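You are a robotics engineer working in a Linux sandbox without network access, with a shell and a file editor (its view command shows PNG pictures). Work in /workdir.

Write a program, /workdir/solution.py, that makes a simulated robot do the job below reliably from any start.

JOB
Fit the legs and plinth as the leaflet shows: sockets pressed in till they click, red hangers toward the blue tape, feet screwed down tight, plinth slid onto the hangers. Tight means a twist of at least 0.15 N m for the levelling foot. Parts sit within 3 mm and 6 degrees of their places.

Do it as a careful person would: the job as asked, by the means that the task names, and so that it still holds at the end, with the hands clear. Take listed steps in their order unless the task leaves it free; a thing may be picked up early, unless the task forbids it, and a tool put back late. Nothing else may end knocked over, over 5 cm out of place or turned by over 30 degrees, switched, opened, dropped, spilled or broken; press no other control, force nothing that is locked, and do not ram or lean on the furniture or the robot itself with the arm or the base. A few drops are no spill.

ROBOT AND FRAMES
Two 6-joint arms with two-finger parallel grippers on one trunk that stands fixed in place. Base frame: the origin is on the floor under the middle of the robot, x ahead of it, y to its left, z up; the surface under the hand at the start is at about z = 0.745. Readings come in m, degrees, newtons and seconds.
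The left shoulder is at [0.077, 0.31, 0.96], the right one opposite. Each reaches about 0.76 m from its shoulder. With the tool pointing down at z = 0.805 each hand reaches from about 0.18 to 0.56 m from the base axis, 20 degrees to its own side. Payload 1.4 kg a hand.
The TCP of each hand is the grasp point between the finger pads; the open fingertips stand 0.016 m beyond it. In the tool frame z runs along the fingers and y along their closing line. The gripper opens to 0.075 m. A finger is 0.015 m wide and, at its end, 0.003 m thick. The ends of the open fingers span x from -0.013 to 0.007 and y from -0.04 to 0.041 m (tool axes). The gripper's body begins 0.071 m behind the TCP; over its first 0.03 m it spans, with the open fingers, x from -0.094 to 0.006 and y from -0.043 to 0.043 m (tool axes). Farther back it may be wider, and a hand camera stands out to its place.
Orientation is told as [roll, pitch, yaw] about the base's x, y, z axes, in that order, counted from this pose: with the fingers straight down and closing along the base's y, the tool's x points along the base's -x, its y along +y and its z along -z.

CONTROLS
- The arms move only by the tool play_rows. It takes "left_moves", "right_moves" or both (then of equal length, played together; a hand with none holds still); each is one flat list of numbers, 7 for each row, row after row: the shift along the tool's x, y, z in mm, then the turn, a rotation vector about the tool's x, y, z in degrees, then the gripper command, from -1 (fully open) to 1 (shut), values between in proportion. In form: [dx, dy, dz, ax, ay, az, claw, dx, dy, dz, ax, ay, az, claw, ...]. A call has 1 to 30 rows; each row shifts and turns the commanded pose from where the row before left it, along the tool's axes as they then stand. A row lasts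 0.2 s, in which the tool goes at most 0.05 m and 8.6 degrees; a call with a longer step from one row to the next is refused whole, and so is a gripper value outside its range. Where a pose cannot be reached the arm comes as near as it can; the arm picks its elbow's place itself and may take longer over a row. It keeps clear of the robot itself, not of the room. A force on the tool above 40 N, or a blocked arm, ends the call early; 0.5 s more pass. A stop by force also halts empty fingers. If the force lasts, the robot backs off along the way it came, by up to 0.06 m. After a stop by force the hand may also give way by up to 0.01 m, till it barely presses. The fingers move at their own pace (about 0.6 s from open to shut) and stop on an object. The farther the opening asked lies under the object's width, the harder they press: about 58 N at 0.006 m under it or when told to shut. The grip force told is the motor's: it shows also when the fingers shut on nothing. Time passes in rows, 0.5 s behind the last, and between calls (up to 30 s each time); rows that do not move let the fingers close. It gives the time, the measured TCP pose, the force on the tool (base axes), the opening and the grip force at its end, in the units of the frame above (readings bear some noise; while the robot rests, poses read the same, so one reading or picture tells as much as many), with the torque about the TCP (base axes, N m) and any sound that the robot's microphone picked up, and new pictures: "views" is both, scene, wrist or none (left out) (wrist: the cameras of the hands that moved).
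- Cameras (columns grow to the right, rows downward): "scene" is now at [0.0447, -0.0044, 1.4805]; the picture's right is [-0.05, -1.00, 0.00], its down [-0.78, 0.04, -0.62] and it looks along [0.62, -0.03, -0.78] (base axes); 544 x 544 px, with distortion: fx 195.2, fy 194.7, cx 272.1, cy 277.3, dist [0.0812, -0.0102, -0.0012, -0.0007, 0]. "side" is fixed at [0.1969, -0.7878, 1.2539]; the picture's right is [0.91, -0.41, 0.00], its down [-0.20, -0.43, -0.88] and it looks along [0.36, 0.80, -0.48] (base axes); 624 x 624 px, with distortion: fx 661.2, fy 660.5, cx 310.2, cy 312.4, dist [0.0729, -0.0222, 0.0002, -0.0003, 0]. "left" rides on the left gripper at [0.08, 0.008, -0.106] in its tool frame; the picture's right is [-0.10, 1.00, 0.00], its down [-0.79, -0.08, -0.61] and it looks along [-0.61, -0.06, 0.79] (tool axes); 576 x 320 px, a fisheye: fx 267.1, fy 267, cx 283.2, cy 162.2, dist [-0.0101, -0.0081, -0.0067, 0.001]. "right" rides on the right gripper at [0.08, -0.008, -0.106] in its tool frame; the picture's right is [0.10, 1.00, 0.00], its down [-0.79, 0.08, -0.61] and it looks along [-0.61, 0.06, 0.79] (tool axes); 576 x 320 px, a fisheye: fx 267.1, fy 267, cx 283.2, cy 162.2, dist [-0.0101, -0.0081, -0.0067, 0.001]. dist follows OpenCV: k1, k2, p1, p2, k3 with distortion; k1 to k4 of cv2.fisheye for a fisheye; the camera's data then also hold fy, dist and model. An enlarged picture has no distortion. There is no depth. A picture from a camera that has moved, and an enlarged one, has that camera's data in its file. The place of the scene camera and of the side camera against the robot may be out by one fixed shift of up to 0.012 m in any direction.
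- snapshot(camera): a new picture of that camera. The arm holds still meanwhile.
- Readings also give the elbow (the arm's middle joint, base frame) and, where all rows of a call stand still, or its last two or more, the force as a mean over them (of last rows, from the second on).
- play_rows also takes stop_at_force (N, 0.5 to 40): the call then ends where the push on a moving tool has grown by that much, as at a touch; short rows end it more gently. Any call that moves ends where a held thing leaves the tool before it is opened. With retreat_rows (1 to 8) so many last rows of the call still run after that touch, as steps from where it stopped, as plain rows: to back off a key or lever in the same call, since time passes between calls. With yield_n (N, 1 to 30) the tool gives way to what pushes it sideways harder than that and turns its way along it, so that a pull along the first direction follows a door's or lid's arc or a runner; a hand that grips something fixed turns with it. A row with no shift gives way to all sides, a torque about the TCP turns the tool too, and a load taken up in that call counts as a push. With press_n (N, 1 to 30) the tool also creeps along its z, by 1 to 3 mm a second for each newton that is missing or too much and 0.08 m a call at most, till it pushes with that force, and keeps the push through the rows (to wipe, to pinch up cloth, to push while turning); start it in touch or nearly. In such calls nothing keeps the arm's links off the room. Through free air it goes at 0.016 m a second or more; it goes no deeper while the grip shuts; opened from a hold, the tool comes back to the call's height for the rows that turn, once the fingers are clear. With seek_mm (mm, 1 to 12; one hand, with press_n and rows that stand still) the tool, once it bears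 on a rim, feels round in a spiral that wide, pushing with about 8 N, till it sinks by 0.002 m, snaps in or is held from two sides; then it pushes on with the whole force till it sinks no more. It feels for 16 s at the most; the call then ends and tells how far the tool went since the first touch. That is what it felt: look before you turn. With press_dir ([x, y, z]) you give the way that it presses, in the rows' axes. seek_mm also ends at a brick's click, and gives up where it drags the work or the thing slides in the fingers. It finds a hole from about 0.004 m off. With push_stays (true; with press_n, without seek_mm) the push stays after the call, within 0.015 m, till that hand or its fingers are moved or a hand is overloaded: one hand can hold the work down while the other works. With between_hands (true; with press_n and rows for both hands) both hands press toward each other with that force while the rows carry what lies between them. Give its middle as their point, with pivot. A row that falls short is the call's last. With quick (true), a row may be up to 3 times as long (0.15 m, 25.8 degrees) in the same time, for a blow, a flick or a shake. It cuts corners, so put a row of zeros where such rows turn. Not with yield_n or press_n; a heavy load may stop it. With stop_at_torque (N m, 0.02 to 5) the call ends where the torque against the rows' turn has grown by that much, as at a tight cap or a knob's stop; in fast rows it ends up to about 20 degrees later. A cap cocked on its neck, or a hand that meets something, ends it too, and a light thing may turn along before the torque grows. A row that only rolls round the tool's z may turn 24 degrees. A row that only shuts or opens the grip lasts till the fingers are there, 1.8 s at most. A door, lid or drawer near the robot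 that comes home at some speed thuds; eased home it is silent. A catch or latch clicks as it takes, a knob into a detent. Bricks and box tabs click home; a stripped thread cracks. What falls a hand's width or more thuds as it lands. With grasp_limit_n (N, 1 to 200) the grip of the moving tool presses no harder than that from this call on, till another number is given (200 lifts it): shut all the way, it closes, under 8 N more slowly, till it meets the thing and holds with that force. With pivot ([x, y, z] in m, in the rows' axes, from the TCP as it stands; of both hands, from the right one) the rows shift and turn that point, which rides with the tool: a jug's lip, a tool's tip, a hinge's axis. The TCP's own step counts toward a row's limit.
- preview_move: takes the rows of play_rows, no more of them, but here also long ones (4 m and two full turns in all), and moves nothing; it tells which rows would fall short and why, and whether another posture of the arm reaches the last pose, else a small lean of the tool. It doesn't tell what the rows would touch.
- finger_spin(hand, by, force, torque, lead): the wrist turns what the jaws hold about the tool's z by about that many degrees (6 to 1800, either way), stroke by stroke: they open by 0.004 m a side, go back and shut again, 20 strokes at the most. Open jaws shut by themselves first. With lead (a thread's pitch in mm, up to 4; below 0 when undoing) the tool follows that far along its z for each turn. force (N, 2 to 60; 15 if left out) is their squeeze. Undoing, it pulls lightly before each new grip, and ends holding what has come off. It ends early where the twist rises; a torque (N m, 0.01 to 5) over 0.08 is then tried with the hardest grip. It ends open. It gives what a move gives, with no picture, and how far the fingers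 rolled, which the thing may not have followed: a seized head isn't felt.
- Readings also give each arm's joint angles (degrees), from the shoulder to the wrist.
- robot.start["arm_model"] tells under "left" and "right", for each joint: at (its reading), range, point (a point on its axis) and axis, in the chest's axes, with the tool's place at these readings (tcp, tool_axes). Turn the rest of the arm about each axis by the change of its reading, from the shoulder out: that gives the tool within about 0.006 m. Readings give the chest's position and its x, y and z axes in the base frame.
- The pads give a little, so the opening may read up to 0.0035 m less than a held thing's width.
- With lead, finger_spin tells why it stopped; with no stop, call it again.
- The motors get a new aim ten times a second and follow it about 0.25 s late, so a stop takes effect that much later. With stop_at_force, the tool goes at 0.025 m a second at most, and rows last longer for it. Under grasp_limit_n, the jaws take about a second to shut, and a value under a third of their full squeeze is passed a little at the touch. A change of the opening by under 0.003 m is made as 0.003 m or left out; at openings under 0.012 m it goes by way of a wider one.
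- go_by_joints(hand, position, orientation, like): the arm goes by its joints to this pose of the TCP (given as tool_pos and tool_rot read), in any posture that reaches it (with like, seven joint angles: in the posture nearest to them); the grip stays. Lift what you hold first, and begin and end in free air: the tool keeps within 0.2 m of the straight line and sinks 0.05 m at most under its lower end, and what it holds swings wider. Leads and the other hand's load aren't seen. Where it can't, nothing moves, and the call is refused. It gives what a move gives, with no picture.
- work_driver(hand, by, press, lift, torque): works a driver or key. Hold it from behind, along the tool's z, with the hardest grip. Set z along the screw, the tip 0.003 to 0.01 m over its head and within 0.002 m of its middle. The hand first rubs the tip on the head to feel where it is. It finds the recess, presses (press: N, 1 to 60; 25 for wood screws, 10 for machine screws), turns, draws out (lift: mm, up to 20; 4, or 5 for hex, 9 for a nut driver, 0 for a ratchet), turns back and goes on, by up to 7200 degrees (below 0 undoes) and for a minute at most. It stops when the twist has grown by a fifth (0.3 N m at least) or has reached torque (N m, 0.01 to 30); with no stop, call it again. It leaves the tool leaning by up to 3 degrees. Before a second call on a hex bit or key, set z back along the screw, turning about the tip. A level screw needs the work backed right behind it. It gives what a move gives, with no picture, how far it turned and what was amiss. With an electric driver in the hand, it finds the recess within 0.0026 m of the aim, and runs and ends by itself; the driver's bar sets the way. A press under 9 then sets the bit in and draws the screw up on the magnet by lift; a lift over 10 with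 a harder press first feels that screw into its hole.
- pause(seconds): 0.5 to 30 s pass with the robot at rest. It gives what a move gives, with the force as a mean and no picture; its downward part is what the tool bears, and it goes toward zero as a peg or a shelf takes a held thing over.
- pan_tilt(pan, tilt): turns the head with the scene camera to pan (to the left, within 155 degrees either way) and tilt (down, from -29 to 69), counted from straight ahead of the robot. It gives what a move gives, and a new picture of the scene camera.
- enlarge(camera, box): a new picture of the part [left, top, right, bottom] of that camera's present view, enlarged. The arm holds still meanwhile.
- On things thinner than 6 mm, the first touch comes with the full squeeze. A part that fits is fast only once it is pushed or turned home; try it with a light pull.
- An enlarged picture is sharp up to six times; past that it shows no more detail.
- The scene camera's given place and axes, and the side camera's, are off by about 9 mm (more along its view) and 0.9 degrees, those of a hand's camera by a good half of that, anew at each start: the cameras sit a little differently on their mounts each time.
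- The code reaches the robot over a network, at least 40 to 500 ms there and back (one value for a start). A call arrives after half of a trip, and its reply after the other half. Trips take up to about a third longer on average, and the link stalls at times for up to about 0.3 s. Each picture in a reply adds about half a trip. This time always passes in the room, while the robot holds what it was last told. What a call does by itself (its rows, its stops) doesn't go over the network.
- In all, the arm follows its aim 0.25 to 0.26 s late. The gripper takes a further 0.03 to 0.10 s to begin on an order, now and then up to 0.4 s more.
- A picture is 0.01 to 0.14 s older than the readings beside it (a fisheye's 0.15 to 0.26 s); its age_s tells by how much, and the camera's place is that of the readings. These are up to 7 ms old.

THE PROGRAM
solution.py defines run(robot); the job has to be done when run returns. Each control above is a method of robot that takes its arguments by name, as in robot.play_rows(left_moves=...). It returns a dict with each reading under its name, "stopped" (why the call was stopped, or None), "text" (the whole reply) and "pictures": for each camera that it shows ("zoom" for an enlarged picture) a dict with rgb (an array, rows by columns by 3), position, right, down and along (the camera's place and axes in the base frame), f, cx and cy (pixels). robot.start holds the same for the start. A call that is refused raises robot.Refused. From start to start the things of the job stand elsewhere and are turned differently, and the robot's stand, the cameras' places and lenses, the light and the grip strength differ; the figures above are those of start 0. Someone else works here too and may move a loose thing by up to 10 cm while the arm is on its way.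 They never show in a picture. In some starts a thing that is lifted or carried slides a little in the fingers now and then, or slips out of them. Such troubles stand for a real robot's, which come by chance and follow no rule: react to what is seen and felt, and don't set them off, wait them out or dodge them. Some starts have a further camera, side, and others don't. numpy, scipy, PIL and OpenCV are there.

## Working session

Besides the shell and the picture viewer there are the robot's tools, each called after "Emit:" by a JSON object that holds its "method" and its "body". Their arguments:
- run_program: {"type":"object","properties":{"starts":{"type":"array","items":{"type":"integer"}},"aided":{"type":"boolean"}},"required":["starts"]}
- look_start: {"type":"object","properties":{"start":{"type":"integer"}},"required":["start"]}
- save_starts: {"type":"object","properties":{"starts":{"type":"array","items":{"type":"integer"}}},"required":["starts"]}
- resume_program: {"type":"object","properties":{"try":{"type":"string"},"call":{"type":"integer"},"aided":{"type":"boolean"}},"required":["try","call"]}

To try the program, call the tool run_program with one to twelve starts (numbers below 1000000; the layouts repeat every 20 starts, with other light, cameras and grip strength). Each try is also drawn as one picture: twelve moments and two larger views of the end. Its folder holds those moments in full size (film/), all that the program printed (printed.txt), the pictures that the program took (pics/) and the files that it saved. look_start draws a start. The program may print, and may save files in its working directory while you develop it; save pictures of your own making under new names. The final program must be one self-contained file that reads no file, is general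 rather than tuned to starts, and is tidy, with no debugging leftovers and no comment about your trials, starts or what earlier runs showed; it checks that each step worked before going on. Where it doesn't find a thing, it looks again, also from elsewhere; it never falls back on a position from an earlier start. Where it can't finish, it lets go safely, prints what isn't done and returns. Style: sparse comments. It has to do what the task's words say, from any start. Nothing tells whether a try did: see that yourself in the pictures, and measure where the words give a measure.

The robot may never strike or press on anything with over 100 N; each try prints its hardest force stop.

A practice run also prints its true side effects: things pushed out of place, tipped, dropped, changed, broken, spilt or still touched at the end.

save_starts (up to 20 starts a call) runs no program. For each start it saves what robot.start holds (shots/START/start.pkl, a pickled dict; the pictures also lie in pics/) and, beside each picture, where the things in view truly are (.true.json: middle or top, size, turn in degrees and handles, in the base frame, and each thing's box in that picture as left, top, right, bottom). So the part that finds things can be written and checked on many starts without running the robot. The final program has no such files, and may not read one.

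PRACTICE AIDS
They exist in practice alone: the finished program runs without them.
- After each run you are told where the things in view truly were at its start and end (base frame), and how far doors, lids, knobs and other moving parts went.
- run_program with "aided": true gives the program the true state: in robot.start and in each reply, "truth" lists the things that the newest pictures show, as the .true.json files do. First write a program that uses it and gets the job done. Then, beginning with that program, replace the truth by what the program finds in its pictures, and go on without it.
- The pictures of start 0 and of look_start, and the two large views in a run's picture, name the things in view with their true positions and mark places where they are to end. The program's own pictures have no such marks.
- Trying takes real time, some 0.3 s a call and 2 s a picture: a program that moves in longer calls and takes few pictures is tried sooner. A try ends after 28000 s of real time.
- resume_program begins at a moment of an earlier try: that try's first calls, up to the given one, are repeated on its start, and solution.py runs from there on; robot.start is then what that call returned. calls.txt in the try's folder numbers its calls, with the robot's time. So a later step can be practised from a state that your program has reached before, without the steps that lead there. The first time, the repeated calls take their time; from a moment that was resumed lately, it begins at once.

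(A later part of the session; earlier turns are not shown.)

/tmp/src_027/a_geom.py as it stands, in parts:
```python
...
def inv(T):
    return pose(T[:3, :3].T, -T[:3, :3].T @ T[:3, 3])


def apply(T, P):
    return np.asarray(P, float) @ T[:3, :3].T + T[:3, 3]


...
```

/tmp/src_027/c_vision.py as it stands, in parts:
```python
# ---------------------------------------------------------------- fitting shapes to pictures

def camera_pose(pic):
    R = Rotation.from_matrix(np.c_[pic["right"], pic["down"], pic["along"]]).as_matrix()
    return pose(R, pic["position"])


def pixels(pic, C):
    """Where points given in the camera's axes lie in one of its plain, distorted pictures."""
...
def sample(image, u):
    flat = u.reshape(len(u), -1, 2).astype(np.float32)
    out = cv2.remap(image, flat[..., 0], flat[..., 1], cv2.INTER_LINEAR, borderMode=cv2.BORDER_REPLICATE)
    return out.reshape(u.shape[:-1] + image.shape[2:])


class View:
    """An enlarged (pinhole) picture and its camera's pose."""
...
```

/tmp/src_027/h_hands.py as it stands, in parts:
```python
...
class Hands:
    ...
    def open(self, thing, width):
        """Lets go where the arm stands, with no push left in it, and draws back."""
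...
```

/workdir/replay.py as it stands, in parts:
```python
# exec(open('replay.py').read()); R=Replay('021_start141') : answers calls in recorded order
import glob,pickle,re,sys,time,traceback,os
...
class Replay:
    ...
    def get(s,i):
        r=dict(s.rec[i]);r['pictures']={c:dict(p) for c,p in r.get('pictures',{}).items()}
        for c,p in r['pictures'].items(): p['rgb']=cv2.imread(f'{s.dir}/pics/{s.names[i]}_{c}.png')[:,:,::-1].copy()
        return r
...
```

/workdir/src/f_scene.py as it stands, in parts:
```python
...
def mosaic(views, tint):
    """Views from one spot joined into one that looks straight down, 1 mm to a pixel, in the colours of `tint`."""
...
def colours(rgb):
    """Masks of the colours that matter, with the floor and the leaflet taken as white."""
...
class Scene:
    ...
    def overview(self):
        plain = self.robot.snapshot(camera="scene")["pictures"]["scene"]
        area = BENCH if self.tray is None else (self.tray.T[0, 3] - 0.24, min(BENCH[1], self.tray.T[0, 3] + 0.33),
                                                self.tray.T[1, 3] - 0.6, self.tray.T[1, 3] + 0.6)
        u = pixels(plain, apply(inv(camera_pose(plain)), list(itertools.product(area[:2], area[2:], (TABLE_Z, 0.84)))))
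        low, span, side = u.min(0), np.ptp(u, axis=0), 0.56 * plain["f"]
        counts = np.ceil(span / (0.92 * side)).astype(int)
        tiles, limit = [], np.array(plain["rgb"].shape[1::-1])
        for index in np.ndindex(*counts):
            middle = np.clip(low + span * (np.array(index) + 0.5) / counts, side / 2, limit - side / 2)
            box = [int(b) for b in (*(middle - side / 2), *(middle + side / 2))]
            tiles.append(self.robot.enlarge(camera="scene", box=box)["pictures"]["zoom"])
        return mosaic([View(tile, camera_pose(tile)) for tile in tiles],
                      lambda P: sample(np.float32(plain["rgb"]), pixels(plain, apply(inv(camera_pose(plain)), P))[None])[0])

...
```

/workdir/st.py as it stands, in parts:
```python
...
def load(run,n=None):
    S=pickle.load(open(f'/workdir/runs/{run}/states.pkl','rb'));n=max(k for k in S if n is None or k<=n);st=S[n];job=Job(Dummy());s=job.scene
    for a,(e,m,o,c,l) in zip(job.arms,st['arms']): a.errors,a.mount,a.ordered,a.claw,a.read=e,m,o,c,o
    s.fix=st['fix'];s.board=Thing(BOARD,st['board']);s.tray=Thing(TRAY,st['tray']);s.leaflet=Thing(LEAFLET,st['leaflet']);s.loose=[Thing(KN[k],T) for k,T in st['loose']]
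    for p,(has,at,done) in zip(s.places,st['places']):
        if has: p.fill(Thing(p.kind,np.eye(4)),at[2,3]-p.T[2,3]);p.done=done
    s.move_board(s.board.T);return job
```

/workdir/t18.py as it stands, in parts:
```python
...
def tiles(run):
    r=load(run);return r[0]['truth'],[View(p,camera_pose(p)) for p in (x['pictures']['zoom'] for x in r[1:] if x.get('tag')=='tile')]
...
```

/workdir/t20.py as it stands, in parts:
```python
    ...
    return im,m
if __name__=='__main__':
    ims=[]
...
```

```bash
cd /workdir; cat src/i_job.py
```

```text
# ---------------------------------------------------------------- the job

# To start a part by one corner: that corner's distance from the axis and height (mm), the tilt, how far it is set in (mm),
# and the force that holds it down.
CORNERS = {SOCKET: (24, -10, 7, 2.2, 4.5), POST: (18.4, 0, 10, 6, 3), HANGER: (18.8, 0, 10, -5, 3)}
PITCH, FOOT_WIDTH = 3 * MM, 42.4 * MM
# The twist that makes a foot tight, and the greater one that is ordered, as the joints' friction takes its share (N m).
TIGHT, TWIST = 0.15, 0.55


def hooked(T):
    """Whether the plinth, at T in its seat's axes, has both clips round their hangers and not in front of them."""
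    return np.abs(apply(T, [[0.085, 0, 0.035], [-0.085, 0, 0.035]])[:, 1]).max() < 4.2 * MM


class Job(Hands):
    def see_board(self, views, thing):
        """Finds the floor in a wide and a close view, leaving out of it a part whose pose is in doubt."""
        scene, B = self.scene, self.scene.board.T
        shape, blockers = scene.assembly(thing), self.blockers(scene.loose)
        if thing and thing is not self.held:
            blockers.append(thing.blocker(2.5 * MM))
        best, above = Fit(B), blockers + [part.blocker(1.5 * MM) for part in scene.fitted]
        for prior in (spread(3, 0.8, self.arm.pose, B), spread([12, 12, 3], [0.8, 0.8, 3]), spread([45, 45, 3], [0.8, 0.8, 10])):
            found = fit(shape, hunt(shape, B, views[0], prior, blockers).T, views, spread(3, 0.8), blockers, reaches=(3, 2, 2))
            best = max(best, found, key=lambda f: f.merit)
            bare = fit(BOARD.shape, best.T, views[:1], spread(0.01, 0.01), above, reaches=(2,))
            if bare.good(0.85, 40):
                break
        dbg(f"floor {bare.support:.2f}", views[0], shape, B, best, blockers)  #DBG
        if not (best.good(0.7) or bare.good(0.8, 40)):
            raise Trouble("the floor is not where it was")
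        scene.move_board(best.T)
        return best.T

    def see_fitted(self, view, B, place):
        """Fits the part at a place; it may have sunk to its seat, and lean a little."""
        others = [(p.kind.shape.solids, B @ p.at, 0.3 * MM) for p in self.scene.places if p.thing and p is not place]
        blockers = self.blockers(self.scene.loose) + others + [(BOARD.shape.solids, B, -1 * MM)]
        kind, seat = place.kind, B @ place.T
        prior = spread([1.2, 1.2, 2.5 + 0.4 * place.height / MM], 2)
        found = hunt(kind.shape, raised(seat, place.height * 0.7), view, prior, blockers)
        dbg("fitted " + kind.name, view, kind.shape, seat, found, blockers)  #DBG
        return found

    def look_at(self, place):
        """Looks at a place and measures the held part anew. Returns the floor's pose as the hand sees it, and the close view."""
        seat = self.scene.board.T @ place.T
        axis = seat[:3, 3] + UP * np.array([[BOARD_Z - seat[2, 3]], [TOUCH[place.kind]]])
        parts = [around(apply(seat, place.kind.shape.corners), 0.015)] + ([self.held_corners()] if self.held else [])
        views = [self.arm.look(np.concatenate([around(axis, margin)] + parts)) for margin in (0.13, 0.045)]
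        if self.held:
            self.in_hand(views[1])
        return self.see_board(views, place.thing), views[1]

    def approach(self, place):
        """Brings the held part over its place. Returns the seat's pose on the floor, which follows a post that leans."""
        arm, kind = self.arm, place.kind
        for _ in range(3):
            aimed = self.scene.board.T @ place.T @ WAITING[kind] @ inv(self.H)
            self.travel(aimed if kind is PLINTH else lifted(arm, aimed))
            B, view = self.look_at(place)
            seated = B @ place.T @ inv(self.H)
            room = self.plan.bulk(self.held).room(seated, hand_balls(arm.hand, arm.width, arm.width))
            free = min(freedom(arm, seated), freedom(arm, seated, UP * TOUCH[kind]))
            if free < 0 or room < -5 * MM or angle(seated[:3, 2], -UP) > 72:
                raise Trouble(f"the {kind.name} does not lie in the fingers as it should")
            change = offset(aimed, B @ place.T @ WAITING[kind] @ inv(self.H))
            if size(change[:3]) < 8 * MM and size(change[3:]) < 0.12:
                break
        if place.base is None or place.base.kind is not POST:
            return place.T
        found, foot = self.see_fitted(view, B, place.base), B @ place.base.T
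        if found.count > 40 and found.support < 0.5:
            raise Trouble("the post is not in its place")
        if not found.good() or size(off_axis(POST, found.T, foot, view)[:2]) > 4 * MM:
            return place.T
        top = apply(found.T, UP * 0.078)
        ray = top - view.T[:3, 3]
        x, y, _ = apply(inv(foot), top + ray * (apply(foot, UP * 0.078)[2] - top[2]) / ray[2])
        log("  post's top", x / MM, y / MM)  #DBG
        return shift(*np.clip([x, y], -2 * MM, 2 * MM)) @ place.T

    def poise(self, place, on_floor, start):
        """Brings the held part by sight to `start` in the seat's axes, and returns the seat's pose."""
        seat = self.scene.board.T @ on_floor
        self.glide(raised(seat @ start, 6 * MM) @ inv(self.H), 8 * MM)
        for _ in range(2):
            self.glide(seat @ start @ inv(self.H), 4 * MM)
            self.arm.settle(seat @ start @ inv(self.H), 1 * MM, 2)
            seat = self.look_at(place)[0] @ on_floor
            miss = offset(self.arm.pose @ self.H, seat @ start)
            log("  poised", mmdeg(miss))  #DBG
            if size(miss[:3]) > 15 * MM:
                raise Trouble(f"the {place.kind.name} or the floor has moved")
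            if size(miss[:3]) < 3.5 * MM:
                break
        self.arm.settle(seat @ start @ inv(self.H), 0.8 * MM, 2)
        return seat

    def bearing(self, share=0.5):
        """Returns what makes an order from a pose of the held part and a force on a point of it."""
        arm, H = self.arm, self.H
        bias = offset(arm.read, arm.ordered) * share
        return lambda T, force, at=(0, 0, 0): arm.pushing(nudged(arm.aim(T @ inv(H)), bias), force, apply(H, at))

    def height(self, seat):
        return (inv(seat) @ self.arm.pose @ self.H)[2, 3]

    def start_by_corner(self, place, on_floor, attempt):
        """Dips one corner in with the part tilted, draws it against the sides, and sets the part upright."""
        kind = place.kind
        radius, low, tilt, inset, weight = CORNERS[kind]

        def at(d, degrees, share, depth):
            corner, R = (d * radius + UP * low) * MM, turn(np.cross(UP, d) * math.radians(degrees))
            return pose(R, corner - d * inset * share * MM + UP * (TOUCH[kind] - depth * MM)) @ pose(None, -corner)

        ways = [unit([x, y, 0]) for x, y in square(2)]
        tools = np.array([self.scene.board.T @ on_floor @ at(d, tilt, 1, -4) @ inv(self.H) for d in ways])
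        room = self.plan.bulk(self.held).room(tools, hand_balls(self.arm.hand, self.arm.width, self.arm.width))
        cost = strain(self.arm, tools) + crowding(room + 2 * MM)
        d = ways[np.argsort(cost)[attempt % max(1, np.sum(cost < cost.min() + 8))]]
        seat = self.poise(place, on_floor, at(d, tilt, 1, -4))
        bear, corner, down = self.bearing(), (d * radius + UP * low) * MM, -UP * weight
        side = seat[:3, :3] @ d * np.sign(inset) * 2.8
        sway = np.cross(UP, side) * (0.45 if kind is SOCKET else 0)
        rows = [bear(seat @ at(d, tilt, 1, depth), down * t, corner)
                for depth, t in ((-2, 0), (0, 0.2), (1.5, 0.6), (2, 1), (2, 1))]
        rows += [bear(seat @ at(d, tilt, 1 - t, 2), down + side * t + sway * s, corner)
                 for t, s in zip(np.minimum(np.arange(1, 13) / 8, 1), np.tile([1, 1, -1, -1], 3))]
        rows += [bear(seat @ at(d, degrees, 0, 2), down - UP + side, corner) for degrees in np.linspace(tilt, -1, 10)]
        rows += [bear(seat @ at(d, 0, 0, 2 + i * 0.4) @ rot("z", 1.2 * math.sin(i * 1.3)), down - UP + side * t, corner * t)
                 for i, t in enumerate(np.linspace(1, 0, 15))]
        self.go(rows)
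        log("  corner", seat[:3, :3] @ d, cost, "lean", angle(self.arm.pose[:3, 2], -UP), "depth", (TOUCH[kind] - self.height(seat)) / MM, mmdeg(offset(seat, self.arm.pose @ self.H)))  #DBG
        return seat, bear, self.height(seat) < TOUCH[kind] - 6.5 * MM or self.seen_in(place, on_floor, 2.3 * MM)

    def start_foot(self, place, on_floor, attempt):
        """Stirs the stem round on the post. It is in when pushes from all sides no longer shift it."""
        seat = self.poise(place, on_floor, shift(z=TOUCH[FOOT] + 4 * MM))
        bear, touch, tips = self.bearing(), raised(seat, TOUCH[FOOT] - 2 * MM), []
        rows = [bear(raised(touch, z * MM), -UP * force) for z, force in ((4, 0), (2, 0.5), (0, 1.5), (0, 3), (0, 3))]
        rows += [bear(touch, np.array([math.cos(a) * force, math.sin(a) * force, -3]))
                 for a, force in zip(np.arange(24) * 0.8 + attempt, np.linspace(0.8, 2.6, 24))]
        self.go(rows + [bear(touch, -UP * 3)])
        log("  stirred", (TOUCH[FOOT] - self.height(seat)) / MM, mmdeg(offset(seat, self.arm.pose @ self.H)))  #DBG
        for x, y in ((1, 0), (-1, 0), (0, 1), (0, -1)):
            self.go([bear(touch, np.array([x * force, y * force, -1.5])) for force in (0, 1, 2, 3, 3)])
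            tips.append((self.arm.pose @ self.H)[:2, 3])
        self.go([bear(touch, -UP * 2)] * 2)
        log("  side test", np.ptp(tips, axis=0) / MM, (TOUCH[FOOT] - self.height(seat)) / MM)  #DBG
        travel = np.ptp(tips, axis=0).max()
        return seat, bear, travel < 7.5 * MM or travel < 12 * MM and self.seen_in(place, on_floor, 0.8 * MM)

    def start_plinth(self, place, on_floor, attempt):
        """Lays the plinth against the hangers, and slides it to and fro on them till the clips drop on."""
        def at(x, y, depth):
            return shift(x * MM, y * MM, TOUCH[PLINTH] - depth * MM)

        seat = self.poise(place, on_floor, at(0, 2, -5))
        bear, against, middle = self.bearing(1), -seat[:3, 1] * 1.5, (0, 0, 30 * MM)
        rows = [bear(seat @ at(0, 2 - 3.5 * t, -5 + 2 * t), against * t, middle) for t in (0.25, 0.5, 0.75, 1, 1)]
        rows += [bear(seat @ at(0, -1.5, depth), against - UP * force, middle)
                 for depth, force in ((-1, 0.5), (1, 1.5), (3, 2.5), (4, 3), (5, 3))]
        self.go(rows)
        for span in (4, 8, 12):
            log("  plinth", (TOUCH[PLINTH] - self.height(seat)) / MM, mmdeg(offset(seat, self.arm.pose @ self.H)))  #DBG
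            if self.height(seat) < TOUCH[PLINTH] - 6 * MM:
                break
            self.go([bear(seat @ at(span * math.sin(a) * (-1)**attempt, -1, 5) @ rot("y", 0.7 * math.sin(3 * a)),
                          against * math.cos(a / 2)**2 - UP * 3, middle) for a in np.linspace(0, 2 * math.pi, 25)])
        return seat, bear, self.seen_in(place, on_floor, 5.5 * MM)

    def seen_in(self, place, on_floor, depth):
        """Whether the held part is seen on the seat's axis, and by `depth` lower than where it first touches."""
        T = inv(self.look_at(place)[0] @ on_floor) @ self.arm.pose @ self.H
        log("  in?", T[0, 3] / MM, T[1, 3] / MM, (TOUCH[place.kind] - T[2, 3]) / MM, yaw_of(T))  #DBG
        return T[2, 3] < TOUCH[place.kind] - depth and (hooked(T) if place.kind is PLINTH else size(T[:2, 3]) < 3.5 * MM)

    def draw_out(self, place, on_floor, bear):
        """Lifts the held part a little after a miss. Returns whether it has come free."""
        T = self.arm.pose @ self.H
        self.go([bear(raised(T, z) @ rot("z", math.sin(i * 1.3)), UP * 0) for i, z in enumerate(np.linspace(0, 11 * MM, 8))]
                + [bear(raised(T, 11 * MM), UP * 0)])
        return place.kind is not SOCKET or not self.seen_in(place, on_floor, 0.5 * MM)

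    def slide_home(self, seat, bear, force):
        """Works the part down to its seat with small wriggles."""
        spin = 0.3 if self.held.kind is PLINTH else 1.0
        heights = np.r_[np.arange(self.height(seat), -2 * MM, -2.5 * MM), [-2 * MM] * 6]
        wriggled = [raised(seat, z) @ rot("z", spin * math.sin(i * 1.3)) @ rot("xy"[i // 4 % 2], 0.6 * math.sin(i * 1.57))
                    for i, z in enumerate(heights)]
        self.go([bear(T, -UP * force) for T in wriggled + [seat]])
        log("  slid", mmdeg(offset(seat, self.arm.pose @ self.H)))  #DBG

    def press_home(self, seat, bear):
        """Presses harder and harder till the socket clicks. Returns whether it did."""
        arm, last = self.arm, 4
        arm.heard = ""
        for force in (14, 22, 30, 38):
            stop = arm.play([bear(seat, -UP * f) for f in np.linspace(last, force, 4)] + [bear(seat, -UP * force)] * 2)
            log("  press", force, mmdeg(offset(seat, arm.pose @ self.H)), arm.force, stop, arm.heard)  #DBG
            if "snap" in arm.heard or stop:
                break
            last = force
        arm.play(line(arm.ordered, bear(seat, -UP * 2), 10 * MM, 3))
        return "snap" in arm.heard

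    def first_turn(self, seat, bear):
        """Turns a foot as far as the hand can go round, so that its thread holds."""
        start = raised(seat, self.height(seat))
        turns = [start @ rot("z", -degrees) for degrees in range(0, 150, 6)]
        tools = np.array(turns) @ inv(self.H)
        room = self.plan.bulk(self.held).room(tools, hand_balls(self.arm.hand, self.arm.width, self.arm.width + PLAY))
        count = max(1, np.cumprod((room > 3 * MM) & (freedom(self.arm, tools) > 5)).sum())
        self.go([bear(T, -UP * 3) for T in turns[:count]])
        log("  first turn", count * 6, mmdeg(offset(seat, self.arm.pose @ self.H)))  #DBG

    def fit_held(self, place):
        kind, thing = place.kind, self.held
        start = {FOOT: self.start_foot, PLINTH: self.start_plinth}.get(kind, self.start_by_corner)
        on_floor = self.approach(place)
        place.tries = max(1, place.tries)
        for attempt in range(6):
            seat, bear, started = start(place, on_floor, attempt)
            if started or not self.draw_out(place, on_floor, bear):
                break
        else:
            raise Trouble(f"the {kind.name} does not go in")
        self.scene.loose.remove(thing)
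        place.fill(thing, self.height(seat))
        self.push_home(place, seat, bear)

    def push_home(self, place, seat, bear):
        thing, clicked = place.thing, False
        if place.kind is SOCKET:
            clicked = self.press_home(seat, bear)
        elif place.kind is FOOT:
            self.first_turn(seat, bear)
        else:
            self.slide_home(seat, bear, 2 + 2 * min(place.tries, 4))
        place.fill(thing, 0 if clicked else self.height(seat))
        place.done = clicked
        thing.T = self.scene.board.T @ place.at
        self.open(thing, self.held_width + 1 * MM)
        self.inspect(place, clicked)

    def inspect(self, place, clicked):
        """Looks at a part that has been let go at its place, and notes whether it is home."""
        kind, felt = place.kind, place.height
        B, view = self.look_at(place)
        found = self.see_fitted(view, B, place)
        miss, lean = off_axis(kind, found.T, B @ place.T, view), angle(found.T[:3, 2], B[:3, 2])
        log("  inspect", kind.name, miss / MM, "lean", lean, "felt", felt / MM, clicked)  #DBG
        if not found.good(0.55, 20) or not (hooked(inv(B @ place.T) @ found.T) if kind is PLINTH else size(miss[:2]) < 5 * MM):
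            raise Trouble(f"the {kind.name} is not seen in its place")
        if kind is SOCKET:
            place.done = miss[2] < (3.5 * MM if clicked else 1 * MM * (place.tries > 1))
        elif kind is not FOOT:
            place.done = min(miss[2], (miss[2] + felt) / 2) < (1.5 + 0.7 * place.tries) * MM and lean < 5
        place.fill(place.thing, 0 if place.done else miss[2])
        self.scene.move_board(B)

    def regrip(self, move):
        """Takes hold of a part that is at its place. Returns the floor's pose as the hand sees it."""
        place = move.thing.place
        for _ in range(2):
            before = move.thing.T
            self.hover(move)
            B, view = self.look_at(place)
            if size(offset(before, move.thing.T)[:3]) < 8 * MM:
                break
        found = self.see_fitted(view, B, place)
        miss = off_axis(place.kind, found.T, B @ place.T, view)
        if not found.good(0.55, 20) or size(miss[:2]) > 8 * MM:
            raise Trouble(f"the {place.kind.name} is not seen in its place")
        middle = place.kind.shape.middle
        move.thing.T = moved(found.T, apply(B @ place.T, middle) + miss - apply(found.T, middle))
        self.take(move)
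        return B

    def finish(self, place):
        """Pushes again on a part that is at its place but not home, or starts it anew if it is not really in."""
        thing = place.thing
        place.tries += 1
        move = self.plan.hold_for(thing, fitting=True)
        if move.cost == np.inf:
            raise Trouble(f"the {place.kind.name} cannot be gripped where it is")
        seat = self.regrip(move) @ place.T
        bear = self.bearing(0)
        if (self.height(seat) > TOUCH[place.kind] - 2 * MM or place.tries % 4 == 0) and self.draw_out(place, place.T, bear):
            place.clear()
            self.scene.loose.append(thing)
            self.glide(raised(seat, TOUCH[place.kind] + 10 * MM) @ inv(self.H), 4 * MM)
            self.fit_held(place)
        else:
            self.push_home(place, seat, bear)

    def twist(self, more):
        """Twists the held foot while pressing on it, so that the floor stays put. Returns the degrees by which it gives."""
        arm, before = self.arm, self.arm.read
        arm.play(line(arm.ordered, arm.pushing(before, -UP * 10 * more, self.H[:3, 3], -UP * TWIST * more), 12 * MM, 2))
        log("    harder" if more > 1 else "    twist", -math.degrees(offset(before, arm.read)[5]), arm.reply[arm.hand + "_ft_torque"], arm.force, arm.width / MM)  #DBG
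        return -math.degrees(offset(before, arm.read)[5])

    def holds_twist(self):
        """Whether the held foot comes to a stand, and then bears well over the twist that makes it tight."""
        self.twist(1)
        if all(self.twist(1) >= 0.6 for _ in range(8)):
            return False
        for _ in range(4):
            self.twist(1.35)
            if self.arm.torque > 3 * TIGHT:
                break
        return self.arm.torque > 2 * TIGHT

    def wind(self, T, span, near):
        """Turns the held foot through one stroke, slowly when it is near its seat. Returns the turn and whether it is tight."""
        arm, start, tight = self.arm, self.arm.read, False

        def order(degrees, force):
            return arm.pushing(arm.aim(T @ rot("z", -degrees) @ inv(self.H)), -UP * force, self.H[:3, 3])

        if near:
            self.go([order(0, force) for force in (2, 4, 6, 8)])
        stop = arm.play([order(s, 8 if near else 2) for s in np.linspace(0, span, 1 + math.ceil(span / (3 if near else 8)))[1:]],
                        stop_at_torque=0.15 if near else 0.25)
        log("  wound", -math.degrees(offset(start, arm.read)[5]), span, near, stop, arm.reply[arm.hand + "_ft_torque"], arm.width / MM)  #DBG
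        if stop and arm.width > FOOT_WIDTH - 6 * MM:
            arm.grip(0, grasp_limit_n=200)
            tight = self.holds_twist()
        return -math.degrees(offset(start, arm.read)[5]), tight

    def screw(self, place):
        """Turns a foot down stroke by stroke till it is seen on its seat and holds against the twist."""
        foot, gaps, sunk, tight, near, before = place.thing, [], 0.0, False, False, None
        arm, G, span = self.plan.stroke(foot)
        if not span:
            raise Trouble("the foot cannot be turned where it is")
        foot.T = planned = pose(None, foot.T[:3, 3])
        self.hover(Move(0, arm, foot, G=G, width=FOOT_WIDTH))
        self.H = inv(G)
        for _ in range(10 + 1500 // span):
            B, view = self.look_at(place)
            found = self.see_fitted(view, B, place)
            miss = off_axis(FOOT, found.T, B @ place.T, view)
            if not found.good(0.5, 20) or size(miss[:2]) > 6 * MM:
                raise Trouble("the foot is not on its post")
            gaps.append(miss[2] + sunk)
            gap = np.median(gaps[-5:]) - sunk
            dragged = near and wrap(yaw_of(before) - yaw_of(B)) > 8
            log("  stroke: gap", gap / MM, miss / MM, "yaw", yaw_of(B), B[:2, 3], tight, dragged)  #DBG
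            place.done = (tight or dragged) and min(gap, miss[2]) < 1.5 * MM
            place.fill(foot, 0 if place.done else gap)
            T, before = pose(None, (B @ place.at)[:3, 3] + miss * [1, 1, 0]), B
            if place.done or size((T - planned)[:2, 3]) > 12 * MM:
                break
            self.go([arm.aim(T @ rot("z", -s) @ G) for s in np.arange(max(0, -math.degrees(offset(T @ G, arm.pose)[5])), 4, -8)])
            self.glide(T @ G, 10 * MM)
            arm.settle(T @ G, 1.5 * MM, 2)
            near = gap - PITCH * span / 360 < 1 * MM
            arm.grip(0, grasp_limit_n=200 if near else 25)
            if abs(arm.width - FOOT_WIDTH) > 4 * MM:
                raise Trouble("the foot is not in the fingers")
            turned, tight = self.wind(T, span, near)
            sunk += PITCH * turned / 360
            arm.play(line(arm.ordered, arm.read, 10 * MM))
            arm.grip(FOOT_WIDTH + PLAY, grasp_limit_n=200)
        self.scene.move_board(self.scene.board.T)
        self.open(foot, FOOT_WIDTH)

    def carry_out(self, move, place=None):
        log("MOVE", move.arm.hand, move.thing.kind.name, move.cost, move.last, move.start[:3, 3], move.goal[:3, 3], angle((move.start @ move.G)[:3, 2], -UP), angle((move.goal @ move.G)[:3, 2], -UP))  #DBG
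        if self.fetch(move):
            if move.last:
                self.fit_held(place)
            else:
                self.put_down(move.goal)

    def shift_board(self):
        """Draws the floor by a fitted part to where the rest of the work is within easy reach, if it is not now."""
        scene, plan = self.scene, self.plan
        for B in plan.better_board():
            move = cheapest(plan.hold_for(thing, B) for thing in scene.fitted if thing.place.done and thing.kind in (SOCKET, POST))
            way = line(scene.board.T, B, 20 * MM)
            blocking = {thing for T in [scene.board.T] + way for thing in plan.intruders(BOARD, T, 12 * MM)}
            clearing = [plan.out_of_the_way(thing, *way) for thing in blocking]
            if max(m.cost for m in [move] + clearing) >= GRAZING:
                continue
            if clearing:
                self.carry_out(cheapest(clearing))
                return True
            log("DRAG", move.arm.hand, mmdeg(offset(scene.board.T, B)))  #DBG
            arm, start = move.arm, scene.board.T
            self.regrip(move)
            if size(offset(start, scene.board.T)[:3]) < 10 * MM:
                grasped = inv(scene.board.T) @ arm.pose
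                self.go([arm.aim(T @ grasped) for T in line(scene.board.T, B, 5 * MM, 1.5)])
                arm.settle(B @ grasped, 4 * MM, 2)
                scene.move_board(arm.pose @ inv(grasped))
                log("  dragged", mmdeg(offset(B, scene.board.T)), arm.force)  #DBG
            self.open(move.thing, move.width)
            self.survey()
            return True
        return False

    def next_place(self):
        """Near sockets go in first, so that the floor can be drawn by them; of the other parts the far ones."""
        for kind in PARTS:
            todo = [place for place in self.scene.places if place.kind is kind and not place.done]
            if todo:
                return min(todo, key=lambda p: (self.scene.board.T @ p.T)[0, 3] * (1 if kind is SOCKET else -1) - bool(p.thing))
        return None

    def step(self, place, begun):
        """Does one thing toward filling the place. Returns the part that it has begun with, if any."""
        if (not place.thing or place.tries > 1) and sum(p.done for p in self.scene.places) >= 2 and self.shift_board():
            return None
        if place.thing:
            return self.screw(place) if place.kind is FOOT else self.finish(place)
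        for thing in self.scene.loose:
            if place.kind is PLINTH and on_clips(thing):
                return self.stand_up(thing)
        move = self.plan.towards(place, begun)
        if move.cost == np.inf:
            raise Trouble(f"no {place.kind.name} can be brought to its place")
        self.carry_out(move, place)
        return move.thing

    def let_go(self):
        """After trouble: leaves the held part where it is safe, and takes the hand away."""
        arm = self.arm
        if self.held and not self.held.place:
            try:
                self.go(line(arm.ordered, arm.read) + line(arm.read, arm.aim(lifted(arm, arm.pose, arm.pose[2, 3] + 0.03)), 8 * MM))
                return self.set_aside()
            except Trouble:
                log("TROUBLE in let_go", traceback.format_exc()[-60:])  #DBG
                if self.held:
                    below = self.scene.grounded(self.held.kind.shape, arm.pose @ self.H)
                    arm.play(line(arm.ordered, arm.aim(below @ inv(self.H)), 8 * MM), stop_at_force=8)
        if arm:
            arm.play(line(arm.ordered, arm.read, 10 * MM))
            self.held = None
            arm.grip(arm.width + PLAY if arm.claw > 0.9 else arm.width, grasp_limit_n=200)
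            arm.play(line(arm.ordered, arm.aim(lifted(arm, backed(arm.pose, 0.05))), 10 * MM))

    def prepare(self, attempt):
        for arm in self.arms:
            self.park(arm)
        if attempt:
            self.robot.pan_tilt(pan=(-1)**attempt * 8, tilt=50)
            self.scene.forget()
        self.survey()
        before = self.scene.board.T
        learnt = [self.calibrate(arm) for arm in self.arms]
        self.survey()
        if not all(learnt) or size(offset(before, self.scene.board.T) * [1, 1, 1, 0.1, 0.1, 0.1]) > 3 * MM:
            raise Trouble("the hands' cameras do not agree with the head's")

    def work(self):
        prepared, begun, troubles, trouble = False, None, 0, None
        for _ in range(150):
            try:
                if trouble:
                    self.let_go()
                    self.plan.vary(1.5 * (troubles - 1))
                if troubles > 8:
                    break
                if not prepared:
                    self.prepare(troubles)
                    prepared, troubles, trouble = True, 0, None
                if trouble or self.next_place() is None:
                    self.survey()
                place = self.next_place()
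                if place is None:
                    return
                if trouble and troubles > 1 and not place.thing:
                    self.look_again(place.kind)
                done, trouble = sum(p.done for p in self.scene.places), None
                begun = self.step(place, begun)
                if sum(p.done for p in self.scene.places) > done:
                    troubles = 0
                    self.plan.vary(0)
            except Exception as error:
                log("TROUBLE", error if isinstance(error, Trouble) else traceback.format_exc())  #DBG
                troubles, trouble = troubles + 1, error
        print("Giving up:", trouble or "no headway")


def run(robot):
    job = Job(robot)
    job.work()
    undone = [place.kind.name for place in job.scene.places if not place.done]
    if undone:
        print("Not done:", ", ".join(f"{undone.count(name)} x {name}" for name in dict.fromkeys(undone)))
```

```bash
cd /workdir; cat src/h_hands.py
```

```text
# ---------------------------------------------------------------- looking, taking and putting down

def viewpoint(target, distance, yaw, lean, cant):
    """The tool pose at which the hand's camera has the target just beside the fingers."""
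    T = pointing((0, 0, 0), yaw, lean, cant)
    return moved(T, target - apply(T, np.array([0.08, 0, -0.106]) + distance * np.array([-0.37, 0, 0.93])))


def ready(arm):
    return pointing((0.27, 0.33 * SIDE[arm.hand], 0.98), 10 * SIDE[arm.hand], 8)


def backed(tool, distance):
    """The tool drawn up from a part, with no shift along the fingers' closing line."""
    return moved(tool, unit(UP - tool[:3, 1] * tool[2, 1]) * distance)


def standoff(thing, tool):
    """How far the tool has to rise for its fingertips to be clear of the thing."""
    tips = apply(tool, [[7 * MM, 0, 16 * MM], [-4 * MM, 0, 16 * MM]])[:, 2].min()
    return max(35 * MM, apply(thing.T, thing.kind.shape.corners)[:, 2].max() - tips + 14 * MM)


class Hands:
    """One arm works at a time, while the other waits beside the robot."""

    def __init__(self, robot):
        self.robot, self.scene = robot, Scene(robot)
        self.arms = [Arm(robot, hand) for hand in SIDE]
        self.plan = Planner(self.scene, self.arms)
        self.arm = self.held = self.H = self.H_taken = self.held_width = None

    def go(self, orders, **options):
        stop = self.arm.play(orders, **options)
        if self.held and self.arm.width < self.held_width - 6 * MM:
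            self.held.T, self.held = self.arm.pose @ self.H, None
            raise Trouble("the part has slipped out")
        if stop and stop != "out of reach":
            raise Trouble(stop)

    def glide(self, T, step=15 * MM):
        self.go(line(self.arm.ordered, self.arm.aim(T), step, 6))

    def outline(self):
        """Balls round the hand and what it holds."""
        balls = hand_balls(self.arm.hand, self.arm.width, max(self.arm.width, 0.0375 * (1 - self.arm.claw)))
        if self.held:
            P = apply(self.H, self.held.kind.shape.points[::5])
            balls = np.r_[balls, np.c_[P, np.zeros(len(P))]]
        return balls

    def travel(self, goal):
        arm = self.arm
        for _ in range(3):
            self.go([arm.aim(T) for T in self.plan.way(arm, arm.pose, goal, self.outline(), self.plan.bulk(self.held))])
            miss = offset(arm.pose, goal)
            if size(miss[:3]) < 20 * MM and size(miss[3:]) < 0.15:
                return
        raise Trouble("the arm cannot get there")

    def park(self, arm):
        side = SIDE[arm.hand]
        if arm is self.arm:
            self.travel(ready(arm))
        arm.play(swing(arm.hand, arm.ordered, pointing((0.1, 0.53 * side, 0.98), 80 * side)))
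        self.arm = None

    def use(self, arm):
        if arm is not self.arm:
            if self.arm:
                self.park(self.arm)
            arm.play(swing(arm.hand, arm.ordered, ready(arm)))
            self.arm = arm

    def survey(self):
        if self.arm:
            self.park(self.arm)
        self.scene.survey()
        dbg_scene(self.scene)  #DBG

    def calibrate(self, arm):
        """Finds how the hand's camera sits, from the fingers, and how the arm is bent, from views of the floor."""
        self.use(arm)
        side, board, bulk = SIDE[arm.hand], self.scene.board.T, self.plan.bulk()
        arm.errors, arm.sightings = np.zeros(len(ERROR_SPREAD)), []
        sights = ((35, 20, -0.05, 0.06), (-85, 15, -0.05, 0), (-25, 38, 0.03, -0.03), (-30, 5, -0.08, 0.05))
        changes = np.array(list(itertools.product((0, 0.04, 0.08), (0, -15, 15, 30), (0, -10, 10, 20), (0, -15, 15, -30, 30))))
        for i, (yaw, lean, dx, dy) in enumerate(sights):
            tools = np.array([viewpoint(board[:3, 3] + [dx, dy * side, 0], 0.25 + d, (yaw + y) * side, lean + a, c)
                              for d, y, a, c in changes])
            cost = np.abs(changes) @ [30, 0.05, 0.1, 0.05] + np.maximum(0, 12 - freedom(arm, tools))
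            cost[bulk.room(tools, self.outline(), 0.03) < 0.028] += 50
            self.travel(tools[cost.argmin()])
            if i == 0:
                view = arm.look(around(apply(arm.pose, list(itertools.product([0], (-0.042, 0.042), (0.016, -0.02)))), 0.012))
                view.T = arm.mount
                guesses = deeper([np.eye(4)], view, 3 * MM, range(-9, 10))
                found = search(finger_shape(arm.width), guesses, [view], spread(10, 0.3), (), 16 * MM, 5)
                dbg("fingers", view, finger_shape(arm.width), np.eye(4), found)  #DBG
                arm.mount = inv(found.T) @ arm.mount
            view = arm.look(around(apply(board, BOARD.shape.corners), 0.03))
            shape, blockers = self.scene.assembly(), self.blockers(self.scene.loose)
            found = hunt(shape, board, view, spread(10, 3.5, arm.pose, board), blockers)
            if not found.good(0.8):
                found = max(found, hunt(shape, board, view, spread(20, 6, arm.pose, board), blockers, 10), key=lambda f: f.merit)
            dbg("calibrate", view, shape, board, found)  #DBG
            if found.good(0.75):
                arm.learn(found.T, board)
        log("errors", arm.errors)  #DBG
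        self.park(arm)
        return len(arm.sightings) >= 3

    def blockers(self, things):
        near = [thing.blocker() for thing in things if thing is not self.held and size(thing.middle - self.arm.pose[:3, 3]) < 0.3]
        held = [(self.held.kind.shape.solids, self.arm.pose @ self.H, 1.5 * MM)] if self.held else []
        return [self.arm.blocker()] + held + near

    def locate(self, thing):
        """Finds a loose part from the hand, and its neighbours with it. Returns whether it is there."""
        scene, kind, T = self.scene, thing.kind, thing.T
        view = self.arm.look(around(apply(T, kind.shape.corners), 0.045))
        blockers = self.blockers([other for other in scene.loose + scene.fitted if other is not thing]) + [scene.leaflet.blocker()]
        prior = spread(6, 5)
        found, centre, yaw = Fit(T), pose(None, thing.middle), 3 if kind is PLINTH else 7
        for guess, tilt in ((scene.settled(kind, T), 1), (T, 6)):
            if not found.good(0.87):
                seen = hunt(kind.shape, guess, view, spread([6, 6, 2.5], [tilt, tilt, yaw], centre, guess), blockers)
                found = max(found, seen, key=lambda f: f.merit)
        if not found.good(0.82) and kind is not PLINTH:
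            turns = [R for rest in kind.rests + LEANING[kind] for R in kind.lying(rest, 15)]
            guesses = [scene.grounded(kind.shape, moved(R, thing.middle - apply(R, kind.shape.middle))) for R in turns]
            seen = search(kind.shape, guesses, [view], prior, blockers, 22 * MM, 12)
            found = max(found, seen, key=lambda f: f.support * f.good())
        dbg("locate " + kind.name, view, kind.shape, T, found, blockers)  #DBG
        if not found.good(0.7, 40):
            return False
        flat = kind is PLINTH and abs(T[2, 1]) > 0.5
        thing.T = found.T if flat else nearest_alike(kind, right_way_round(kind, found.T, view, blockers), T)
        for other in scene.loose:
            if other is not thing and view.inside(view.project(other.middle)):
                blockers = self.blockers([t for t in scene.loose + scene.fitted if t is not other])
                seen = search(other.kind.shape, [other.T] + tilts(other.kind, other.T, 9), [view], prior, blockers, 8 * MM)
                if seen.good(0.85, 60):
                    other.T = seen.T
        return True

    def take(self, move, force=200):
        """Lowers the open hand round a part that it has just seen, and grips."""
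        arm, thing = self.arm, move.thing
        tool = thing.T @ move.G
        self.glide(backed(tool, standoff(thing, tool) - 10 * MM))
        arm.settle(backed(tool, standoff(thing, tool) - 10 * MM), 2 * MM, 1)
        self.go(line(arm.ordered, nudged(arm.ordered, offset(arm.pose, tool)), 10 * MM))
        arm.settle(tool, 1.2 * MM, 2)
        miss = inv(arm.pose) @ tool
        arm.grip(0, grasp_limit_n=force)
        log("  take", mmdeg(offset(np.eye(4), miss)), "width", arm.width / MM, move.width / MM)  #DBG
        if not -5 * MM < arm.width - move.width < 3 * MM or size(miss[:3, 3]) > 8 * MM:
            self.open(thing, move.width)
            raise Trouble(f"the {thing.kind.name} is not in the fingers")
        self.held, self.held_width = thing, arm.width
        self.H = self.H_taken = moved(inv(move.G), miss[:3, 3] * [1, 0, 1])

    def over(self, move):
        tool = move.thing.T @ move.G
        return lifted(move.arm, backed(tool, standoff(move.thing, tool)))

    def hover(self, move):
        self.use(move.arm)
        self.arm.claw = opening(move.width + PLAY)
        self.travel(self.over(move))

    def hidden_share(self, thing, arm, tool):
        others = [other.blocker() for other in self.scene.loose + self.scene.fitted + [self.scene.leaflet] if other is not thing]
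        return covered(apply(thing.T, thing.kind.shape.points[::8]), tool @ arm.mount, others).mean()

    def look_out(self, thing, arms):
        """Takes a hand to where its camera has a clear view of the thing. Returns whether one can get there."""
        tools = np.array([viewpoint(thing.middle, distance, yaw, lean, 0)
                          for distance in (0.2, 0.25) for yaw in range(-180, 180, 20) for lean in (-15, 0, 15, 30, 45)])
        options = []
        for arm in arms:
            cost = strain(arm, tools) + crowding(self.plan.bulk().room(tools, hand_balls(arm.hand, 0.03, 0.075), 0.03) - 12 * MM)
            options += [(cost[i] + 30 * self.hidden_share(thing, arm, tools[i]), arm, tools[i]) for i in np.argsort(cost)[:25]]
        cost, arm, tool = min(options, key=lambda o: o[0])
        if cost < np.inf:
            self.use(arm)
            self.travel(tool)
        return cost < np.inf

    def look_again(self, kind):
        """Checks the loose parts of a kind from close by, and looks over the bench from the hands for any that are missing."""
        scene = self.scene
        for thing in [thing for thing in scene.loose if thing.kind is kind]:
            if self.look_out(thing, self.arms) and not self.locate(thing):
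                scene.loose.remove(thing)
        for y, x in itertools.product(np.linspace(0.45, -0.45, 6), (-0.08, 0.12)):
            spot = Thing(SOCKET, scene.tray.T @ shift(x, y))
            if scene.missing(kind) and self.look_out(spot, self.arms):
                scene.find_more(self.arm.look(around(spot.middle, 0.15)), self.arm.blocker())
                dbg_more(scene)  #DBG

    def fetch(self, move):
        """Picks up the part. Returns False if it lies so differently that the move has to be planned anew."""
        thing = move.thing
        thing.T = move.start
        hidden = self.hidden_share(thing, move.arm, self.over(move)) > 0.4 and self.look_out(thing, [move.arm])
        if not hidden:
            self.hover(move)
        if not self.locate(thing):
            raise Trouble(f"the {thing.kind.name} is not where it was")
        change = offset(move.start @ move.G, thing.T @ move.G)
        balls, bulk = hand_balls(move.arm.hand, move.width, move.width + PLAY), self.plan.bulk(thing)
        if size(change[:3]) > 12 * MM or size(change[3:]) > 0.2 or freedom(self.arm, thing.T @ move.G) < 0:
            return False
        if bulk.room(thing.T @ move.G, balls) < min(0, bulk.room(move.start @ move.G, balls)) - 2 * MM:
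            return False
        if hidden:
            self.hover(move)
        self.take(move)
        tool = self.arm.pose
        self.glide(lifted(self.arm, backed(tool, 0.03)), 10 * MM)
        return True

    def in_hand(self, view):
        """Measures how the held part lies between the pads."""
        arm, shape = self.arm, self.held.kind.shape
        T, pad, blockers = arm.pose @ self.H, arm.pose @ PAD, [arm.blocker()]
        scatters = [([3.5, 1.2, 3.5], [1.2, 5, 1.2]), ([7, 1.5, 8], [3, 18, 2])]
        if self.held.kind is PLINTH and self.held_width < 25 * MM:
            # The camera sees it edge on, so it is only allowed what the pads allow: to sink and to swivel.
            T = arm.pose @ self.H_taken
            pad, scatters = pose(T, pad[:3, 3]), [([0.3, 0.4, 2], [0.1, 2, 0.25]), ([0.5, 0.4, 7], [0.1, 9, 0.25])]
        found = Fit(T)
        for (mm, degrees), keep in zip(scatters, (5, 10)):
            if not found.good(0.78):
                found = max(found, hunt(shape, T, view, spread(mm, degrees, pad, T), blockers, keep), key=lambda f: f.merit)
        dbg("in hand", view, shape, T, found, blockers)  #DBG
        if found.good(0.6):
            self.H = inv(arm.pose) @ found.T

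    def held_corners(self):
        return around(apply(self.arm.pose @ self.H, self.held.kind.shape.corners), 0.012)

    def open(self, thing, width):
        """Lets go where the arm stands, with no push left in it, and draws back."""
        arm = self.arm
        arm.play(line(arm.ordered, arm.read, 10 * MM))
        self.held = None
        arm.grip(width + PLAY)
        tool = arm.pose
        off, clear = arm.aim(backed(tool, 0.02)), arm.aim(lifted(arm, backed(tool, standoff(thing, tool))))
        self.go(line(arm.ordered, off, 8 * MM) + line(off, clear))

    def put_down(self, T):
        arm, thing = self.arm, self.held
        above = raised(T, 0.03) @ inv(self.H)
        self.travel(lifted(arm, above))
        self.in_hand(arm.look(self.held_corners()))
        tool = T @ inv(self.H)
        if freedom(arm, tool) < 0 or self.plan.bulk(thing).room(tool, hand_balls(arm.hand, arm.width, arm.width)) < -4 * MM:
            tool = arm.pose
            T = self.scene.grounded(thing.kind.shape, tool @ self.H)
            tool = T @ inv(self.H)
        self.glide(raised(tool, 7 * MM), 10 * MM)
        arm.settle(raised(tool, 7 * MM), 1.5 * MM, 2)
        down = raised(arm.ordered, -10 * MM)
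        self.go(line(arm.ordered, down, 2.5 * MM) + [arm.pushing(down, -UP * force, self.H[:3, 3]) for force in (1, 2, 3, 3)])
        log("  put down", mmdeg(offset(T, arm.pose @ self.H)))  #DBG
        thing.T = raised(arm.pose @ self.H, T[2, 3] - (arm.pose @ self.H)[2, 3])
        widths = self.held_width + np.array([1, 10, 20]) * MM
        room = [self.plan.bulk(thing).room(raised(arm.pose, 5 * MM), hand_balls(arm.hand, w, w + PLAY)) for w in widths[1:]]
        self.open(thing, widths[np.cumprod(np.greater(room, 4 * MM)).sum()])
        thing.T = self.scene.settled(thing.kind, thing.T, 25)

    def stand_up(self, plinth):
        """Raises the plinth that has fallen on its clips, in which state it is too wide for the fingers."""
        move = self.plan.scoop(plinth)
        if move.cost >= GRAZING:
            raise Trouble("the fallen plinth cannot be reached")
        arm = move.arm
        log("SCOOP", arm.hand, move.cost, move.G[:3, 3], plinth.middle, plinth.T[:3, 2])  #DBG
        self.hover(Move(0, arm, plinth, G=inv(plinth.T) @ scooping(plinth.T, move.G)[0][0], width=SCOOP_WIDTH - PLAY))
        if not self.locate(plinth):
            raise Trouble("the plinth is not where it was")
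        if size(offset(move.start @ move.G, plinth.T @ move.G)[:3]) > 12 * MM or not on_clips(plinth):
            return
        (lifting, raising), inward = scooping(plinth.T, move.G), -unit(plinth.T[:3, 2] * [1, 1, 0])
        self.glide(raised(lifting[0], 6 * MM), 8 * MM)
        arm.settle(raised(lifting[0], 6 * MM), 1.5 * MM, 2)
        low = raised(arm.ordered, -12 * MM)
        self.go(line(arm.ordered, low, 2 * MM) + line(low, moved(low, inward * 21 * MM), 2 * MM))
        log("  under", mmdeg(offset(lifting[1], arm.pose)))  #DBG
        self.go([arm.aim(moved(tool, inward * 3 * MM)) for tool in lifting[1:] for _ in range(2)])
        arm.grip(0, grasp_limit_n=200)
        log("  scooped", mmdeg(offset(lifting[-1], arm.pose)), arm.width / MM)  #DBG
        if not -5 * MM < arm.width - move.width < 4 * MM:
            raise Trouble("the plinth is not in the fingers")
        self.held, self.held_width = plinth, arm.width
        self.H = self.H_taken = inv(move.G)
        self.go([arm.aim(tool) for tool in raising])
        self.set_aside()

    def set_aside(self):
        """Puts the held part down on a free spot, the right way up if that can be done."""
        thing, arm, bulk = self.held, self.arm, self.plan.bulk(self.held)
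        kind, best = thing.kind, (np.inf, None)
        grips = Grips(kind, [arm], [(inv(self.H), arm.width, 0)])
        for rests in (kind.rests[:1], kind.steady):
            for T, cost in self.plan.spots(kind, [R for rest in rests for R in kind.lying(rest, 30)], bulk):
                rate = grips.rate(T, bulk).ravel()
                best = min(best, (rate.min() + cost, T @ kind.same[rate.argmin()]), key=lambda b: b[0])
            if best[0] < GRAZING:
                break
        self.put_down(best[1] if best[0] < np.inf else self.scene.grounded(kind.shape, arm.pose @ self.H))
```

```bash
cd /workdir; mkdir -p mos; cat > mkmos.py <<'EOF'
exec(open('replay.py').read())
def first_mosaic(run):
    R=Replay(run)
    i=next(i for i,r in enumerate(R.rec) if i and r['call']=='snapshot' and 'scene' in r.get('pictures',{}))
    plain=R.get(i)['pictures']['scene'];tiles=[]
    i+=1
    while i<len(R.rec) and R.rec[i]['call']=='enlarge': tiles.append(R.get(i)['pictures']['zoom']);i+=1
    return mosaic([View(t,camera_pose(t)) for t in tiles],lambda P: sample(np.float32(plain['rgb']), pixels(plain, apply(inv(camera_pose(plain)), P))[None])[0])
if __name__=='__main__':
    for d in sorted(glob.glob('runs/02[0-7]_start*')+glob.glob('runs/033_*'))[int(sys.argv[1])::2]:
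        run=os.path.basename(d)
        try:
            v=first_mosaic(run)
            pickle.dump(dict(rgb=np.float16(v.rgb),f=v.f,cx=v.centre[0],cy=v.centre[1],T=v.T),open(f'mos/{run}.pkl','wb'))
        except Exception as e: print(run,repr(e))
EOF
(python3 mkmos.py 0 & python3 mkmos.py 1; wait); ls mos | wc -l; sed -n 1,60p src/c_vision.py
```

```text
020_start105 FileNotFoundError(2, 'No such file or directory')
020_start114 FileNotFoundError(2, 'No such file or directory')
026_start227 FileNotFoundError(2, 'No such file or directory')
70
# ---------------------------------------------------------------- fitting shapes to pictures

def camera_pose(pic):
    R = Rotation.from_matrix(np.c_[pic["right"], pic["down"], pic["along"]]).as_matrix()
    return pose(R, pic["position"])


def pixels(pic, C):
    """Where points given in the camera's axes lie in one of its plain, distorted pictures."""
    k = pic["dist"]
    if pic["model"] == "fisheye":
        r = np.maximum(np.hypot(C[:, 0], C[:, 1]), 1e-9)
        t = np.minimum(np.arctan2(r, C[:, 2]), 1.3)
        xy = C[:, :2] * (t * (1 + k[0] * t**2 + k[1] * t**4 + k[2] * t**6 + k[3] * t**8) / r)[:, None]
    else:
        xy = C[:, :2] / C[:, 2:]
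        r2 = np.minimum((xy**2).sum(1, keepdims=True), 4)
        xy = xy * (1 + k[0] * r2 + k[1] * r2**2)
    return xy * [pic["f"], pic["fy"]] + [pic["cx"], pic["cy"]]


def sample(image, u):
    flat = u.reshape(len(u), -1, 2).astype(np.float32)
    out = cv2.remap(image, flat[..., 0], flat[..., 1], cv2.INTER_LINEAR, borderMode=cv2.BORDER_REPLICATE)
    return out.reshape(u.shape[:-1] + image.shape[2:])


class View:
    """An enlarged (pinhole) picture and its camera's pose."""

    def __init__(self, pic, T):
        self.T, self.f, self.centre = T, pic["f"], np.array([pic["cx"], pic["cy"]])
        self.rgb = np.asarray(pic["rgb"], np.float32)
        self.tone = np.log(cv2.GaussianBlur(self.rgb, (0, 0), 0.9) + 30)
        self.limit = np.array(self.rgb.shape[1::-1]) - 1
        self.edges = {}

    def project(self, P):
        C = apply(inv(self.T), P)
        return C[..., :2] / np.maximum(C[..., 2:], 1e-3) * self.f + self.centre

    def rays(self, u):
        xy = (np.asarray(u, float) - self.centre) / self.f
        return np.concatenate([xy, np.ones_like(xy[..., :1])], -1) @ self.T[:3, :3].T

    def on_plane(self, u, z):
        d = self.rays(u)
        return self.T[:3, 3] + d * (z - self.T[2, 3]) / d[..., 2:]

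    def inside(self, u, margin=3):
        return ((u > margin) & (u < self.limit - margin)).all(-1)

    def edge_maps(self, blur):
        """Edge strength from 0 to 1 in eight directions."""
        if blur not in self.edges:
            gx, gy = (cv2.Sobel(self.tone, -1, i, 1 - i, scale=0.125) for i in (1, 0))
            xx, xy, yy = (cv2.GaussianBlur((a * b).mean(2), (0, 0), 0.8) for a, b in ((gx, gx), (gx, gy), (gy, gy)))
            maps = []
            for a in np.arange(8) * math.pi / 8:
                c, s = math.cos(2 * a), math.sin(2 * a)
```

```bash
cd /workdir; cat > mosv.py <<'EOF'
exec(open('replay.py').read())
def mos(run):
    d=pickle.load(open(f'mos/{run}.pkl','rb'));return View(d,d['T'])
RUNS=sorted(os.path.basename(f)[:-4] for f in glob.glob('mos/*.pkl'))
def grid(ims,path,cols,w):
    ims=[cv2.resize(np.uint8(np.clip(i,0,255)),(w,int(w*i.shape[0]/i.shape[1])),interpolation=cv2.INTER_AREA) for i in ims]
    while len(ims)%cols: ims.append(np.zeros_like(ims[0]))
    cv2.imwrite(path,np.vstack([np.hstack(ims[i:i+cols]) for i in range(0,len(ims),cols)])[:,:,::-1])
def maskim(m):
    im=np.zeros(m['grey'].shape+(3,),np.uint8)
    for k,c in (('white',(90,90,90)),('grey',(200,200,200)),('green',(0,200,0)),('red',(255,0,0)),('blue',(0,80,255))): im[m[k]]=c
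    return im
EOF
cat > t_a.py <<'EOF'
exec(open('mosv.py').read())
ims=[]
for r in sys.argv[1:]:
    r=[x for x in RUNS if x.endswith('start'+r)][-1]
    v=mos(r);ims+=[v.rgb,maskim(colours(v.rgb))]
grid(ims,'/tmp/a.png',2,800)
EOF
python3 t_a.py 301 1020 1079 1010
```

```text
(no output)
```

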